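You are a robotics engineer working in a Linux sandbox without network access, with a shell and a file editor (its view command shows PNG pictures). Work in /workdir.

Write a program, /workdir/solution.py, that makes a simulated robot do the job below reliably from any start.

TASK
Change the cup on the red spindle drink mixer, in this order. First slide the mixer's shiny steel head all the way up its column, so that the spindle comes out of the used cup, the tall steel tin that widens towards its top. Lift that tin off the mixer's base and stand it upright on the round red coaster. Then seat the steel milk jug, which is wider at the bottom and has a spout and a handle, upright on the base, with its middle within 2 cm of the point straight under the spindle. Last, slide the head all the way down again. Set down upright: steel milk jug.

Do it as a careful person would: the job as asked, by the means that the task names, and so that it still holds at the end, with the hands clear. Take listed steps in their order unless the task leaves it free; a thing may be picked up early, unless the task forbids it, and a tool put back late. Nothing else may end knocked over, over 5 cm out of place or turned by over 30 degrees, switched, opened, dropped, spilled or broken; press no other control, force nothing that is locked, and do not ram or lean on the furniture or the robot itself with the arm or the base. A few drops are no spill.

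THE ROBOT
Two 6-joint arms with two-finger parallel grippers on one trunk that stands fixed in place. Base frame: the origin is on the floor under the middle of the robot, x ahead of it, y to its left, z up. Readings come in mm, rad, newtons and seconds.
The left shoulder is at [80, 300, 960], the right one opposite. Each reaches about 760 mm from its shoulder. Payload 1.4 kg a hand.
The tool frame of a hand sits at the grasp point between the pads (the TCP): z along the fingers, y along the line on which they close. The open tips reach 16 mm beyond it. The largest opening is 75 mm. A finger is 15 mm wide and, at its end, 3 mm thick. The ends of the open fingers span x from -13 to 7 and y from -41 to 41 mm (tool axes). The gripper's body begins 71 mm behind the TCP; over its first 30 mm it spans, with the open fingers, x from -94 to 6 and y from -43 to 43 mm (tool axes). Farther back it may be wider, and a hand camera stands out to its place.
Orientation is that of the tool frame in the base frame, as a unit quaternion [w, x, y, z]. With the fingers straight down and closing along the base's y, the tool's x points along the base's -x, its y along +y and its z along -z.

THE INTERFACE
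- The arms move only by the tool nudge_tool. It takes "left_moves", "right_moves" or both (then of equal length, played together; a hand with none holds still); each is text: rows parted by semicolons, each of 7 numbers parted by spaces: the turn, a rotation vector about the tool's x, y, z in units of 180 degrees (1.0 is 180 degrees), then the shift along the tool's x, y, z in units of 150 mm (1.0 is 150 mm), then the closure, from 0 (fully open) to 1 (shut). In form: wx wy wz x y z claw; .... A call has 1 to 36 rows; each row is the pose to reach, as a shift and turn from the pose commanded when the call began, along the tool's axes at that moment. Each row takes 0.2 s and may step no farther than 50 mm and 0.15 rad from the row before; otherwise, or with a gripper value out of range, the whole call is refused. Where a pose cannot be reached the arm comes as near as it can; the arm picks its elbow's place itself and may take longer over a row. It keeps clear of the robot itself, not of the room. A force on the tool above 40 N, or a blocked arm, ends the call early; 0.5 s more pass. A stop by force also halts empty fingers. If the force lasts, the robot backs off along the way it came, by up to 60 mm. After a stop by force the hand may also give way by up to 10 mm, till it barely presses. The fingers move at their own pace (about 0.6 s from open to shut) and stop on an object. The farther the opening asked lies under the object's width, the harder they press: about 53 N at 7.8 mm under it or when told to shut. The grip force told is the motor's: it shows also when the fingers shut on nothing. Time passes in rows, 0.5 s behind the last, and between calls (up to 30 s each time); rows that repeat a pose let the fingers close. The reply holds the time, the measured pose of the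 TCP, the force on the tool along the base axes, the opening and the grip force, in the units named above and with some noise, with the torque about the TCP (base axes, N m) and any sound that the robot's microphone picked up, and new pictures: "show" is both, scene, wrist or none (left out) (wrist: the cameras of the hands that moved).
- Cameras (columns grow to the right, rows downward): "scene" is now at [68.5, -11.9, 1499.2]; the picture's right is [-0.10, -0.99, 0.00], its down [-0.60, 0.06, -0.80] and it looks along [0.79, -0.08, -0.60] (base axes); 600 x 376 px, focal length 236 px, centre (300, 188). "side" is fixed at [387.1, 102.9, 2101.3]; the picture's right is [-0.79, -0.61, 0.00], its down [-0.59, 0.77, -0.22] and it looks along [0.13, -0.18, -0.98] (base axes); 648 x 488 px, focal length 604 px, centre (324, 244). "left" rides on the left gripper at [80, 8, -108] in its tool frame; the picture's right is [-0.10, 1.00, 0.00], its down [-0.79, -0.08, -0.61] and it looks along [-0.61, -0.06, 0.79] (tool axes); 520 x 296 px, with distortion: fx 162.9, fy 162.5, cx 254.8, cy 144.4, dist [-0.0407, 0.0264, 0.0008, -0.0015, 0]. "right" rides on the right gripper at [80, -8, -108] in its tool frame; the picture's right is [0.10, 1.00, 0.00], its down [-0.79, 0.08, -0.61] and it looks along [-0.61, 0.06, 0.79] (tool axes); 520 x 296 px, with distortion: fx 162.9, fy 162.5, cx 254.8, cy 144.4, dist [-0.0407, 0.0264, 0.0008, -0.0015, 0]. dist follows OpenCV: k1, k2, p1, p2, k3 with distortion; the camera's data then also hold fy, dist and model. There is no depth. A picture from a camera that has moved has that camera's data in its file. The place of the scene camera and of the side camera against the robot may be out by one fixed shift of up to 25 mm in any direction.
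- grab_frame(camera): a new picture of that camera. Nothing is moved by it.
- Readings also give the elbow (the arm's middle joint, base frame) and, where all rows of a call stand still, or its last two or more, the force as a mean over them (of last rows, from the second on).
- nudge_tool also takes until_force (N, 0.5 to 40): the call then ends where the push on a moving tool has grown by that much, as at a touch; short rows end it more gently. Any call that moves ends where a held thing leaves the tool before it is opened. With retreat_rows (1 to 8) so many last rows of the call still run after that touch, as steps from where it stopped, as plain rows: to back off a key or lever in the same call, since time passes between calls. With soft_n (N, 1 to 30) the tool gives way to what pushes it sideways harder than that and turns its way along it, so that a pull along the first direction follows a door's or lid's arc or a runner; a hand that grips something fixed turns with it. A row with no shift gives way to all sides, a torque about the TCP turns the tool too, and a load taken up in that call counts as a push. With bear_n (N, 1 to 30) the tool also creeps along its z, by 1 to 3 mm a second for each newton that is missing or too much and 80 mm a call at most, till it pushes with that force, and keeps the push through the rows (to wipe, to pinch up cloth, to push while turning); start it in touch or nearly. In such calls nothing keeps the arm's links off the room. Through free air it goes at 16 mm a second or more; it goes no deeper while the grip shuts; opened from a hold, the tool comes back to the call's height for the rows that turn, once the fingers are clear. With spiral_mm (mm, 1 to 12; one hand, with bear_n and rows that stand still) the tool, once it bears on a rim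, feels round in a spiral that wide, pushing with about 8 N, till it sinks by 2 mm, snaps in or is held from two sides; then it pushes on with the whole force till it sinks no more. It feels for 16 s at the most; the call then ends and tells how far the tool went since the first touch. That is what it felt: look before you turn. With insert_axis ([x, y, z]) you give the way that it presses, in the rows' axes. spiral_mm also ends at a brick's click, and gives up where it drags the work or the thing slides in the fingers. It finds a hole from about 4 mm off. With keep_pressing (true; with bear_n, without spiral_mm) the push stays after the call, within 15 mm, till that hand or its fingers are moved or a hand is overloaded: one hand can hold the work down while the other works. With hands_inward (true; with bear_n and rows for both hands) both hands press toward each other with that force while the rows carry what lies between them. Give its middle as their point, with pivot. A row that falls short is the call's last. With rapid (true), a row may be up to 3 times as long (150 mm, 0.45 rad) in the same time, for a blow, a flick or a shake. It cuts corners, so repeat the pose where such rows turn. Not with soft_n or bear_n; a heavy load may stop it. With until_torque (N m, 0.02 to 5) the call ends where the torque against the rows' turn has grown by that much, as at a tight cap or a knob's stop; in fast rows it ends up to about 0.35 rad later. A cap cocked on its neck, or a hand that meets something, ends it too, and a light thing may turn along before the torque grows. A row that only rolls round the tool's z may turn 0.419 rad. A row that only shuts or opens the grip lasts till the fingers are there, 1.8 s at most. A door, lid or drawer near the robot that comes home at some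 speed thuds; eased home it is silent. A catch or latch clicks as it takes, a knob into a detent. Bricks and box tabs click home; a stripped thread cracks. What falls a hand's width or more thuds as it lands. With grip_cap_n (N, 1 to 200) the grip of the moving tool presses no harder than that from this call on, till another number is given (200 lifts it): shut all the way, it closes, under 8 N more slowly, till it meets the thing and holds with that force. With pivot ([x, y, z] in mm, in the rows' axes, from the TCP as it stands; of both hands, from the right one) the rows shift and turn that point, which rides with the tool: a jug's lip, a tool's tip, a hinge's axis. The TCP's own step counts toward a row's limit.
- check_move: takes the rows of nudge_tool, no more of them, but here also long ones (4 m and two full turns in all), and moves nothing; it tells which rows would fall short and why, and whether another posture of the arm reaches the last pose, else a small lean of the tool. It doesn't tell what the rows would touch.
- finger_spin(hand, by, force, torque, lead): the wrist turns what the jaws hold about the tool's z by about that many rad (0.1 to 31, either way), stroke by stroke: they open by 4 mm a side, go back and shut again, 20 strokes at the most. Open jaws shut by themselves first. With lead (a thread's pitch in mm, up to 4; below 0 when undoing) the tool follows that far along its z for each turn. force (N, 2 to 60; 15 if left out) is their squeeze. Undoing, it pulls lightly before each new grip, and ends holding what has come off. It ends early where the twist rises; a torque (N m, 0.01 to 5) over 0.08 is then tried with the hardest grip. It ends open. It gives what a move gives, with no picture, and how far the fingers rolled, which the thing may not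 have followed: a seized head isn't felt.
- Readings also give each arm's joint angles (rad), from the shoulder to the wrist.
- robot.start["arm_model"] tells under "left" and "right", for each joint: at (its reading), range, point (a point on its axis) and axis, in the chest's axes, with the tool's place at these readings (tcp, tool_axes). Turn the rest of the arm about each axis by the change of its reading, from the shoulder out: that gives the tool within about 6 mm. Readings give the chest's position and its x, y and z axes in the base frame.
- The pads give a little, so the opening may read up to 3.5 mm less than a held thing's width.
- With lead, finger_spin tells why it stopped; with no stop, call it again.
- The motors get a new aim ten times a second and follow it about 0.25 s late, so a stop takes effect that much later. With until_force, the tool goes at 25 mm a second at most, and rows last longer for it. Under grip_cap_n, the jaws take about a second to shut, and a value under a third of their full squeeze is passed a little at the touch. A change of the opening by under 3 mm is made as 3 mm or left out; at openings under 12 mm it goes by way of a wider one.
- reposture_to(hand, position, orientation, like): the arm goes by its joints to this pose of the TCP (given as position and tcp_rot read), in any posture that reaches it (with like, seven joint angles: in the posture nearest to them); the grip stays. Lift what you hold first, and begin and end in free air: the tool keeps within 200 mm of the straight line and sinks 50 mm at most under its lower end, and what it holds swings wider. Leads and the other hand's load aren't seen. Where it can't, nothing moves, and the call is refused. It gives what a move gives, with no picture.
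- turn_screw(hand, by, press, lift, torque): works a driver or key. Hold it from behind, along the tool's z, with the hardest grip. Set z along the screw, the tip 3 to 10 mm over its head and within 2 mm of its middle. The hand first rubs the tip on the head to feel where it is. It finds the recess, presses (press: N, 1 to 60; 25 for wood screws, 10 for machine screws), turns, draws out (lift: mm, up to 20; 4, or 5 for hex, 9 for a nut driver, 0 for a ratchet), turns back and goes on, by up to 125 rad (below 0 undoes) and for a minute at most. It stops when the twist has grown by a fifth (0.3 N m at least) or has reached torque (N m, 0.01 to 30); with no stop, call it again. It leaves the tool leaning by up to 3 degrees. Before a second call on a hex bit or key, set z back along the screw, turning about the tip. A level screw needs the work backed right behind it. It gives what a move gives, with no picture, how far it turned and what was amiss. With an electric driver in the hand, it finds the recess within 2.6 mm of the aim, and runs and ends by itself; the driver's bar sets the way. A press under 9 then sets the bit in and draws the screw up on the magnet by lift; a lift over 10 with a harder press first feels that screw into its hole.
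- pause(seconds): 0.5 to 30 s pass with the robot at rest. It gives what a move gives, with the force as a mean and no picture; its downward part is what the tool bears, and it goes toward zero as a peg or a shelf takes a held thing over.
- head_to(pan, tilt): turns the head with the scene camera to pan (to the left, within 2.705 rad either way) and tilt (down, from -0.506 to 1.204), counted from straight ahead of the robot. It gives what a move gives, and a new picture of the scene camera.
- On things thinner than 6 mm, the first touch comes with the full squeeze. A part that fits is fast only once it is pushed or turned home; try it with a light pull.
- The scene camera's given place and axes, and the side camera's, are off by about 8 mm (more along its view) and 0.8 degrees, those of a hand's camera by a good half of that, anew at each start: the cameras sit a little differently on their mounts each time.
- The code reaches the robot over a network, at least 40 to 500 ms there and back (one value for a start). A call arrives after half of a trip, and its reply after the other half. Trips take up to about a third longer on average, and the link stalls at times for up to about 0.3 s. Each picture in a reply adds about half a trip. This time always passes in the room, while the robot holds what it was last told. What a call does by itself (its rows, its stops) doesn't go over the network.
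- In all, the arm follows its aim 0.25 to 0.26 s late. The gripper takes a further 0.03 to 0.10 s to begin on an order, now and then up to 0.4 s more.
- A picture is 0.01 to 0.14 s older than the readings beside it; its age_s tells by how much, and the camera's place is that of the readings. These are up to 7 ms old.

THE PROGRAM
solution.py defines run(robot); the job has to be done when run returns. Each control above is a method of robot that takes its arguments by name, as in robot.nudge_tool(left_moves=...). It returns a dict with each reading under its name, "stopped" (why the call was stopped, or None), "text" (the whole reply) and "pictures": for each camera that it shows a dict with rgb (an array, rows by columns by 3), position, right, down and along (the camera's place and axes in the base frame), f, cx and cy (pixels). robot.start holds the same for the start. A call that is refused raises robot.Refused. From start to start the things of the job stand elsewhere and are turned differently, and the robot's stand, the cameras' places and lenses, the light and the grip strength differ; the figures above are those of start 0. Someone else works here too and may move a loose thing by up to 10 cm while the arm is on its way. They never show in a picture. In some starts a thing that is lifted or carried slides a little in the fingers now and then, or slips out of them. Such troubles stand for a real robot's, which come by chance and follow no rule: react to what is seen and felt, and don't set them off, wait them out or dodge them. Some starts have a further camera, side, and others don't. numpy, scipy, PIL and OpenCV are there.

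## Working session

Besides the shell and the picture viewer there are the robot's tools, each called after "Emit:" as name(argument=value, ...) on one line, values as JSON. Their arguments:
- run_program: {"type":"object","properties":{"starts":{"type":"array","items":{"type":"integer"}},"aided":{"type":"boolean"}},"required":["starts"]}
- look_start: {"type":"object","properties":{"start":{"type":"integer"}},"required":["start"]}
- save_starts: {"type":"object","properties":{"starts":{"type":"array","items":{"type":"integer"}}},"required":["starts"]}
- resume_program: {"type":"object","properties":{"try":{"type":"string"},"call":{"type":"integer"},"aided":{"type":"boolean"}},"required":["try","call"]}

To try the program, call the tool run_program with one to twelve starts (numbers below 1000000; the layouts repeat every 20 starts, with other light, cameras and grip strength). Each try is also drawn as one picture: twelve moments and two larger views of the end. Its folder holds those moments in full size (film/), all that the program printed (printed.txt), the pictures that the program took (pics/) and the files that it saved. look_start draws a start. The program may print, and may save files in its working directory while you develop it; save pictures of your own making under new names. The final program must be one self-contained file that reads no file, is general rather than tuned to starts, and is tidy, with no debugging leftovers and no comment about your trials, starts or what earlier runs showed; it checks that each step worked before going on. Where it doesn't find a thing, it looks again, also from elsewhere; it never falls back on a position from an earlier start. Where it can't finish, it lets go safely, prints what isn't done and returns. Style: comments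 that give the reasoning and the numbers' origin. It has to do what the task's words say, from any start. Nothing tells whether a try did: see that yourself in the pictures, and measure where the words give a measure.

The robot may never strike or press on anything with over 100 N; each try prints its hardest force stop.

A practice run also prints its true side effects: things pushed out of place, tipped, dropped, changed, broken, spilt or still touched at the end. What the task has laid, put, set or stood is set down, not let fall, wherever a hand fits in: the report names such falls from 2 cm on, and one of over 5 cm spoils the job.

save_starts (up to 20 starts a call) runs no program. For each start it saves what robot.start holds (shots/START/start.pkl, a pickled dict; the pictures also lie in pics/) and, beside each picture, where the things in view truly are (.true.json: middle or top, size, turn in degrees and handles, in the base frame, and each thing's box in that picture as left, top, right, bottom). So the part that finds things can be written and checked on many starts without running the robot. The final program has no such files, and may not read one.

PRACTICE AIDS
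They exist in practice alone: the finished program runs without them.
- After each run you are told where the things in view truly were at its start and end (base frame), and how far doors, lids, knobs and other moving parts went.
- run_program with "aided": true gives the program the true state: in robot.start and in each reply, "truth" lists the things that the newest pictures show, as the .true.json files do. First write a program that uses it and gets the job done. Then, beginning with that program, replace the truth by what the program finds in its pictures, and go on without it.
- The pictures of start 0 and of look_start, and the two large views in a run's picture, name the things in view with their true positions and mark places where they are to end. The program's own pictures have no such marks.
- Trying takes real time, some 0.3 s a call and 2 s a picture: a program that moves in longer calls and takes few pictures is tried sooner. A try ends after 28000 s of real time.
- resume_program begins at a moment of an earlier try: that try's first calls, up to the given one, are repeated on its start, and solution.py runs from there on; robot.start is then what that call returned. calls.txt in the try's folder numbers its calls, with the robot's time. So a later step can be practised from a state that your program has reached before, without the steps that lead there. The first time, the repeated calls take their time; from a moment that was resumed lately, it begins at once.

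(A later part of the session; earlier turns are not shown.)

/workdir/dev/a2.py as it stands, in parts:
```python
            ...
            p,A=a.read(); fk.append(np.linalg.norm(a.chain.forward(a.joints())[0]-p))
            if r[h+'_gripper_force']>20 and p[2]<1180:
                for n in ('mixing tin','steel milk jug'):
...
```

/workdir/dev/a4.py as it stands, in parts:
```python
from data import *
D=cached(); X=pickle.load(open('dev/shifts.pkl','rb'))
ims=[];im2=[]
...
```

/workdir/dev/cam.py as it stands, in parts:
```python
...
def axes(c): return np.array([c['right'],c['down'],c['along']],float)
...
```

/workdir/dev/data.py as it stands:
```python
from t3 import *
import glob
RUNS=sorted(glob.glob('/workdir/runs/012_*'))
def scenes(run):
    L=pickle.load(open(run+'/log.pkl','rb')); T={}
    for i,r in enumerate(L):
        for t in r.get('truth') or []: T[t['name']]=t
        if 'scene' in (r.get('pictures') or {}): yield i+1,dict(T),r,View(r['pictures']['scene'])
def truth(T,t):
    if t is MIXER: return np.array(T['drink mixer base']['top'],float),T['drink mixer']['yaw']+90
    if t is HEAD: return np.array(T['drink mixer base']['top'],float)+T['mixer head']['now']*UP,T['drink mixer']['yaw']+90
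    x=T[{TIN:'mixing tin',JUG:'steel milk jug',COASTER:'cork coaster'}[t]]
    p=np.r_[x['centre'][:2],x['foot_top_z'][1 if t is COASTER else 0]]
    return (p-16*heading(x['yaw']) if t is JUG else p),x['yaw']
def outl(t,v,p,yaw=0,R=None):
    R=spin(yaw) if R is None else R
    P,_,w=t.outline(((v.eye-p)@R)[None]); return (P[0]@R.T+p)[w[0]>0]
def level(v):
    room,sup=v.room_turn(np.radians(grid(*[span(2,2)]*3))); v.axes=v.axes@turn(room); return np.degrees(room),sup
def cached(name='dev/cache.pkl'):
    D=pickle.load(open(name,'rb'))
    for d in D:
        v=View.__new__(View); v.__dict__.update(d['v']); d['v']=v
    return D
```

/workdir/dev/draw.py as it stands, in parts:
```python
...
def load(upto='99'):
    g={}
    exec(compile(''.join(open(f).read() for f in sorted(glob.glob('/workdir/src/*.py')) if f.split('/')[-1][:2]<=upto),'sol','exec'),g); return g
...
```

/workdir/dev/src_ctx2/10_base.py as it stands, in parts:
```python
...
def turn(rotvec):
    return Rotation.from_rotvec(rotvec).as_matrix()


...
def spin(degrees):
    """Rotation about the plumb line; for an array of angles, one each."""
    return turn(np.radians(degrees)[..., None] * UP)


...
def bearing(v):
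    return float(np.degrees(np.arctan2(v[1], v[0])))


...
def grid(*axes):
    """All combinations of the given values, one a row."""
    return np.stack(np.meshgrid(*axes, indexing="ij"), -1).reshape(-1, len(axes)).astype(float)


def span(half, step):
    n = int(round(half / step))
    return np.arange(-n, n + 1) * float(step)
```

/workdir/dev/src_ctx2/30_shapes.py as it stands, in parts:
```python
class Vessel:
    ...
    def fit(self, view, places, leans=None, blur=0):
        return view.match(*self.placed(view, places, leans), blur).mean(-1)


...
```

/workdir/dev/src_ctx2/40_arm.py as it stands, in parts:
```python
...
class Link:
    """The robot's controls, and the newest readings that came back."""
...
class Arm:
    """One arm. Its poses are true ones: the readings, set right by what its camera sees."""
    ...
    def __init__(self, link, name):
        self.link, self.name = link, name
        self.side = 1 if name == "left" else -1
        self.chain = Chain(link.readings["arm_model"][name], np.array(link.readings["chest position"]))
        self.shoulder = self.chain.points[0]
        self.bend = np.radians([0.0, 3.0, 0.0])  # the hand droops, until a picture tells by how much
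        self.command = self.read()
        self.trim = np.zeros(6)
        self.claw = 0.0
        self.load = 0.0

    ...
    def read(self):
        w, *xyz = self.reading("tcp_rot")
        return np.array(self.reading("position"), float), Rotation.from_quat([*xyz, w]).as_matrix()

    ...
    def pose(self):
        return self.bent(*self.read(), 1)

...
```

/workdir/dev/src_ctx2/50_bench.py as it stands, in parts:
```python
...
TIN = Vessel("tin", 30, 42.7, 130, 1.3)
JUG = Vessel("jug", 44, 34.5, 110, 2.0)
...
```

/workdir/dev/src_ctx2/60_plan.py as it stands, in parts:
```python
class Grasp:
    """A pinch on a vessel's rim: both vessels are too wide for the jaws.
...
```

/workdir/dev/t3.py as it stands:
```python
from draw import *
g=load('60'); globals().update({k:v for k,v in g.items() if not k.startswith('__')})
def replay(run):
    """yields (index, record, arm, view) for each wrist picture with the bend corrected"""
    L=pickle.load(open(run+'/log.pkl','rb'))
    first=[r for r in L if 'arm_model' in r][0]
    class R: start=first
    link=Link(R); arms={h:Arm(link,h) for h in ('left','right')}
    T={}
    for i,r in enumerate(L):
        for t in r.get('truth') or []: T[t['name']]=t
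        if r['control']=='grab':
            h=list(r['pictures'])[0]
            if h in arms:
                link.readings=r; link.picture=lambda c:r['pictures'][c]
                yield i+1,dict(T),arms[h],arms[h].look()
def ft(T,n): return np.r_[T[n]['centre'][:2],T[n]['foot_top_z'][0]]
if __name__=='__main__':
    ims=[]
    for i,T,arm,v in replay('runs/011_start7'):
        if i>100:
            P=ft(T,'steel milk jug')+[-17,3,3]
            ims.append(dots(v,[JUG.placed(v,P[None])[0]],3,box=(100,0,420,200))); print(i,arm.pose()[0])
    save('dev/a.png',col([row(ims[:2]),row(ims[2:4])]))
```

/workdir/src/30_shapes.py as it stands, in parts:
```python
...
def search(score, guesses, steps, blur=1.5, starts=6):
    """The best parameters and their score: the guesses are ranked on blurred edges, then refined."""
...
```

View /workdir/dev/a.png

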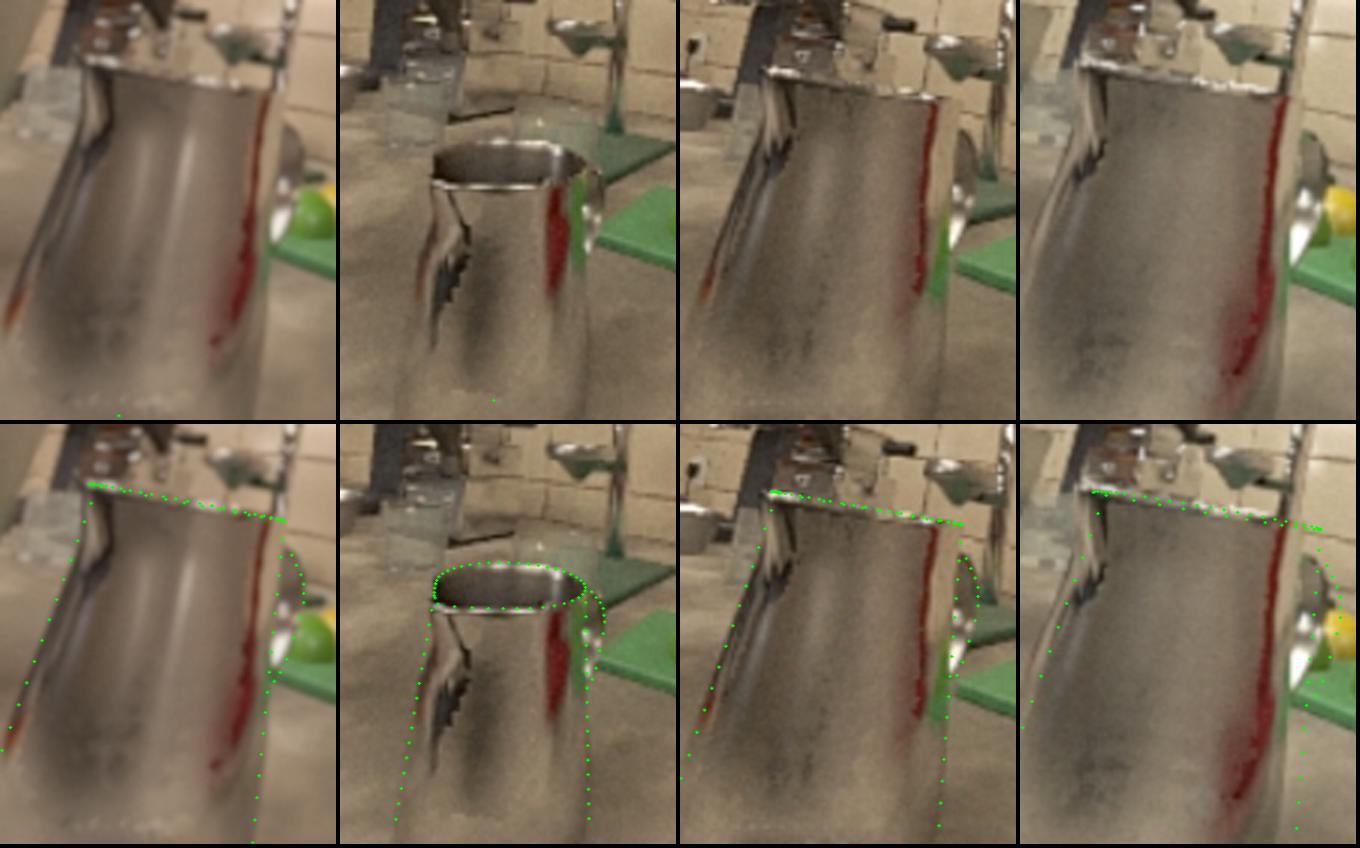

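```bash
cd /workdir; cat > dev/a7.py <<'E'
from data import *
import re
D=cached(); X=pickle.load(open('dev/shifts.pkl','rb'))
def hold(view,v,p,A,grasp,handle,sig):
    now=A@grasp.axes.T; pinch=np.array([0,grasp.side*v.rim,v.height-8.]); at=p+now@(pinch-grasp.offset)
    def unpack(x):
        R=now@spin(x[:,5])@turn(np.radians(np.c_[x[:,3:5],0*x[:,0]]))
        return at+x[:,:3]@now.T-R@pinch,R@spin(handle)
    def score(x,b): return v.fit(view,*unpack(x),b)-0.01*((x/sig)**2).sum(1)
    G=grid(span(6,6),span(4,2),span(9,3),span(2,2),span(15,3),span(16,8))
    x,s=search(score,G,(2,1,2,1,2,4),starts=4); f,R=unpack(x[None]); return x,s,f[0],R[0]
for run in RUNS:
    s=run[-2:]
    if s in ('20','24','31','34'): continue
    L=pickle.load(open(run+'/log.pkl','rb')); plans=re.findall(r'PLAN (\w+) (\w+) (-?1) (\d+) (\S+)',open(run+'/printed.txt').read())
    H=[d for d in D if d['run']==s and d['held']]
    first=[r for r in L if 'arm_model' in r][0]
    class R: start=first
    link=Link(R); arms={h:Arm(link,h) for h in ('left','right')}
    for k,(name,h,side,pitch,yaw) in enumerate(plans):
        d=H[2*k+1]; v=TIN if name=='tin' else JUG; g_=Grasp(arms[h],v,int(side),int(pitch)); p,A=d['tcp']
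        after=[e for e in D if e['run']==s and e['i']>d['i'] and e['cam']==h][0]
        q=truth(after['T'],v)[0]; sh,_=search(lambda x,b:v.fit(after['v'],q+x,spin(truth(after['T'],v)[1]),b),X.get((s,after['i']),[X[kk] for kk in X if kk[0]==s and any(e['i']==kk[1] and e['cam']==h for e in D if e['run']==s)][-1])+grid(span(6,3),span(6,3),span(3,3)),(1,1,1))
        x,sc,f,Rm=hold(d['v'],v,p,A,g_,-float(yaw),np.array([4,2.5,5,2,8,12]))
        now=spin(bearing((A@g_.axes.T)[:,0])); T=d['T'][{'tin':'mixing tin','jug':'steel milk jug'}[name]]
        rel=[i for i in range(d['i'],after['i']) if L[i][h+'_gripper_force']>20][-1]; link.readings=L[rel]; arms[h].bend=d['bend']; p2,A2=arms[h].pose()
        fin=(q+sh-p2)@now; nom=-(A2@g_.axes.T@g_.offset)@now; pred=(A2@A.T@(f-p))@now
        print(s,name,h[0],pitch,x,'%.2f'%sc,'tilt %.0f/%d'%(np.degrees(np.arccos(Rm[2,2])),T['tilt']),'final-nominal',fin-nom,'final-fit',fin-pred)
E
python3 dev/a7.py
```

```text
21 tin r 17 [ 2.  -2.5 -2.5 -0.2 -4.5  8. ] 0.18 tilt 6/7 final-nominal [24.1  1.7 -9.4] final-fit [ 6.5  2.8 -7.7]
21 tin l 25 [ 2.5 -1.8 -4.  -1.2 -2.  12. ] 0.20 tilt 2/2 final-nominal [19.4 -5.3 -6.9] final-fit [ 3.2 -2.8 -4.1]
21 jug r 25 [  8.    1.5 -11.5  -0.5  -4.   -4. ] 0.12 tilt 3/1 final-nominal [19.8  1.4 -9.6] final-fit [2.1 1.3 1.4]
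22 tin r 25 [ 1.   1.2 -1.5  1.2 -0.5 -9. ] 0.16 tilt 1/2 final-nominal [14.5  2.9 -3.8] final-fit [ 5.3 -0.2 -3.7]
22 jug r 25 [  4.   -0.5  -8.    2.2 -10.5  -9. ] 0.15 tilt 9/11 final-nominal [ 30.7   1.1 -11.5] final-fit [ 2.5  1.  -7.1]
23 tin r 25 [  1.   -2.   -3.5   0.5  -5.5 -13. ] 0.17 tilt 7/6 final-nominal [22.6 -5.  -5.1] final-fit [ 0.7 -0.3 -0.1]
23 tin l 25 [-1.   1.8 -3.5  0.2 -6.   7. ] 0.22 tilt 8/8 final-nominal [23.   2.4 -1. ] final-fit [ 6.6 -1.5  4. ]
23 jug r 25 [  3.   -2.5  -3.    1.5 -13.   -9. ] 0.21 tilt 15/12 final-nominal [ 20.   -7.8 -12.1] final-fit [-11.2  -3.8 -13.2]
25 tin r 25 [-1.  -2.5 -4.   0.8 -4.  -9. ] 0.14 tilt 4/4 final-nominal [14.5 -3.2 -3.5] final-fit [ 0.3 -0.5  0.6]
25 tin l 35 [ 1.5 -3.2  2.5 -0.2 -3.5  3. ] 0.22 tilt 5/5 final-nominal [17.4 -8.3  2.8] final-fit [ 6.  -5.   0.6]
25 jug r 25 [  5.5  -0.2  -1.    0.  -14.    3. ] 0.18 tilt 14/7 final-nominal [ 14.8  -2.9 -10.4] final-fit [-13.5  -4.2 -12.7]
26 tin r 25 [ 2.5 -2.5 -2.   1.8 -2.  -6. ] 0.13 tilt 3/2 final-nominal [ 6.5  0.  -2.9] final-fit [-5.1 -0.6 -2.1]
26 tin l 25 [ 0.  1. -4.  0. -2.  4.] 0.23 tilt 3/3 final-nominal [ 9.4 -1.5 -3.1] final-fit [ 2.3 -2.9  1.1]
26 tin l 35 [ 0.   0.8 -0.5  1.2 -1.5  2. ] 0.26 tilt 2/2 final-nominal [ 6.7  4.  -1.4] final-fit [2.1 0.5 0.1]
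26 jug r 25 [  3.   -2.2  -4.5   1.8 -11.5  -8. ] 0.18 tilt 11/6 final-nominal [22.8 -6.1 -9.4] final-fit [-5.4 -3.5 -8.5]
28 tin r 25 [ 1.5 -0.2  0.   1.   2.  -1. ] 0.15 tilt 3/3 final-nominal [ 1.8 -2.5  2.6] final-fit [ 3.8 -4.4  1.9]
28 tin l 35 [0.  0.  3.  0.  1.5 5. ] 0.21 tilt 1/1 final-nominal [ 6.8 -4.7  2.7] final-fit [ 6.3 -4.6 -0.4]
28 jug r 25 [ -1.    2.5  -2.   -0.2  -4.  -12. ] 0.16 tilt 4/8 final-nominal [14.2 -3.  -6. ] final-fit [ 1.2 -3.  -4.3]
30 tin r 25 [  6.   -1.8  -6.    2.2 -12.  -13. ] 0.16 tilt 12/15 final-nominal [ 43.   -4.2 -10.3] final-fit [ 2.8 -0.9 -0.6]
30 tin l 35 [ 0.5  3.2 -1.5  1.5 -3.   0. ] 0.22 tilt 3/3 final-nominal [10.2  5.4 -4.6] final-fit [ 3.2 -0.9 -1.9]
30 jug r 25 [  2.   -1.8  -5.    1.5 -10.   -8. ] 0.20 tilt 11/7 final-nominal [ 19.9  -6.1 -10.1] final-fit [-4.6 -4.1 -7.6]
36 tin r 17 [  3.    0.   -1.    0.5  -3.5 -15. ] 0.14 tilt 3/4 final-nominal [22.5 -8.2 -5. ] final-fit [ 1.  -5.6 -4.1]
36 tin l 35 [-1.  -0.8 -2.   0.2 -0.5 -5. ] 0.27 tilt 2/1 final-nominal [-1.5 -3.9 -3.2] final-fit [ 2.1 -3.8 -1. ]
36 jug r 17 [  3.5   3.8  -6.5  -0.2 -12.   -8. ] 0.17 tilt 10/8 final-nominal [39.9 -5.5 -8.2] final-fit [10.7 -5.5 -4. ]
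```

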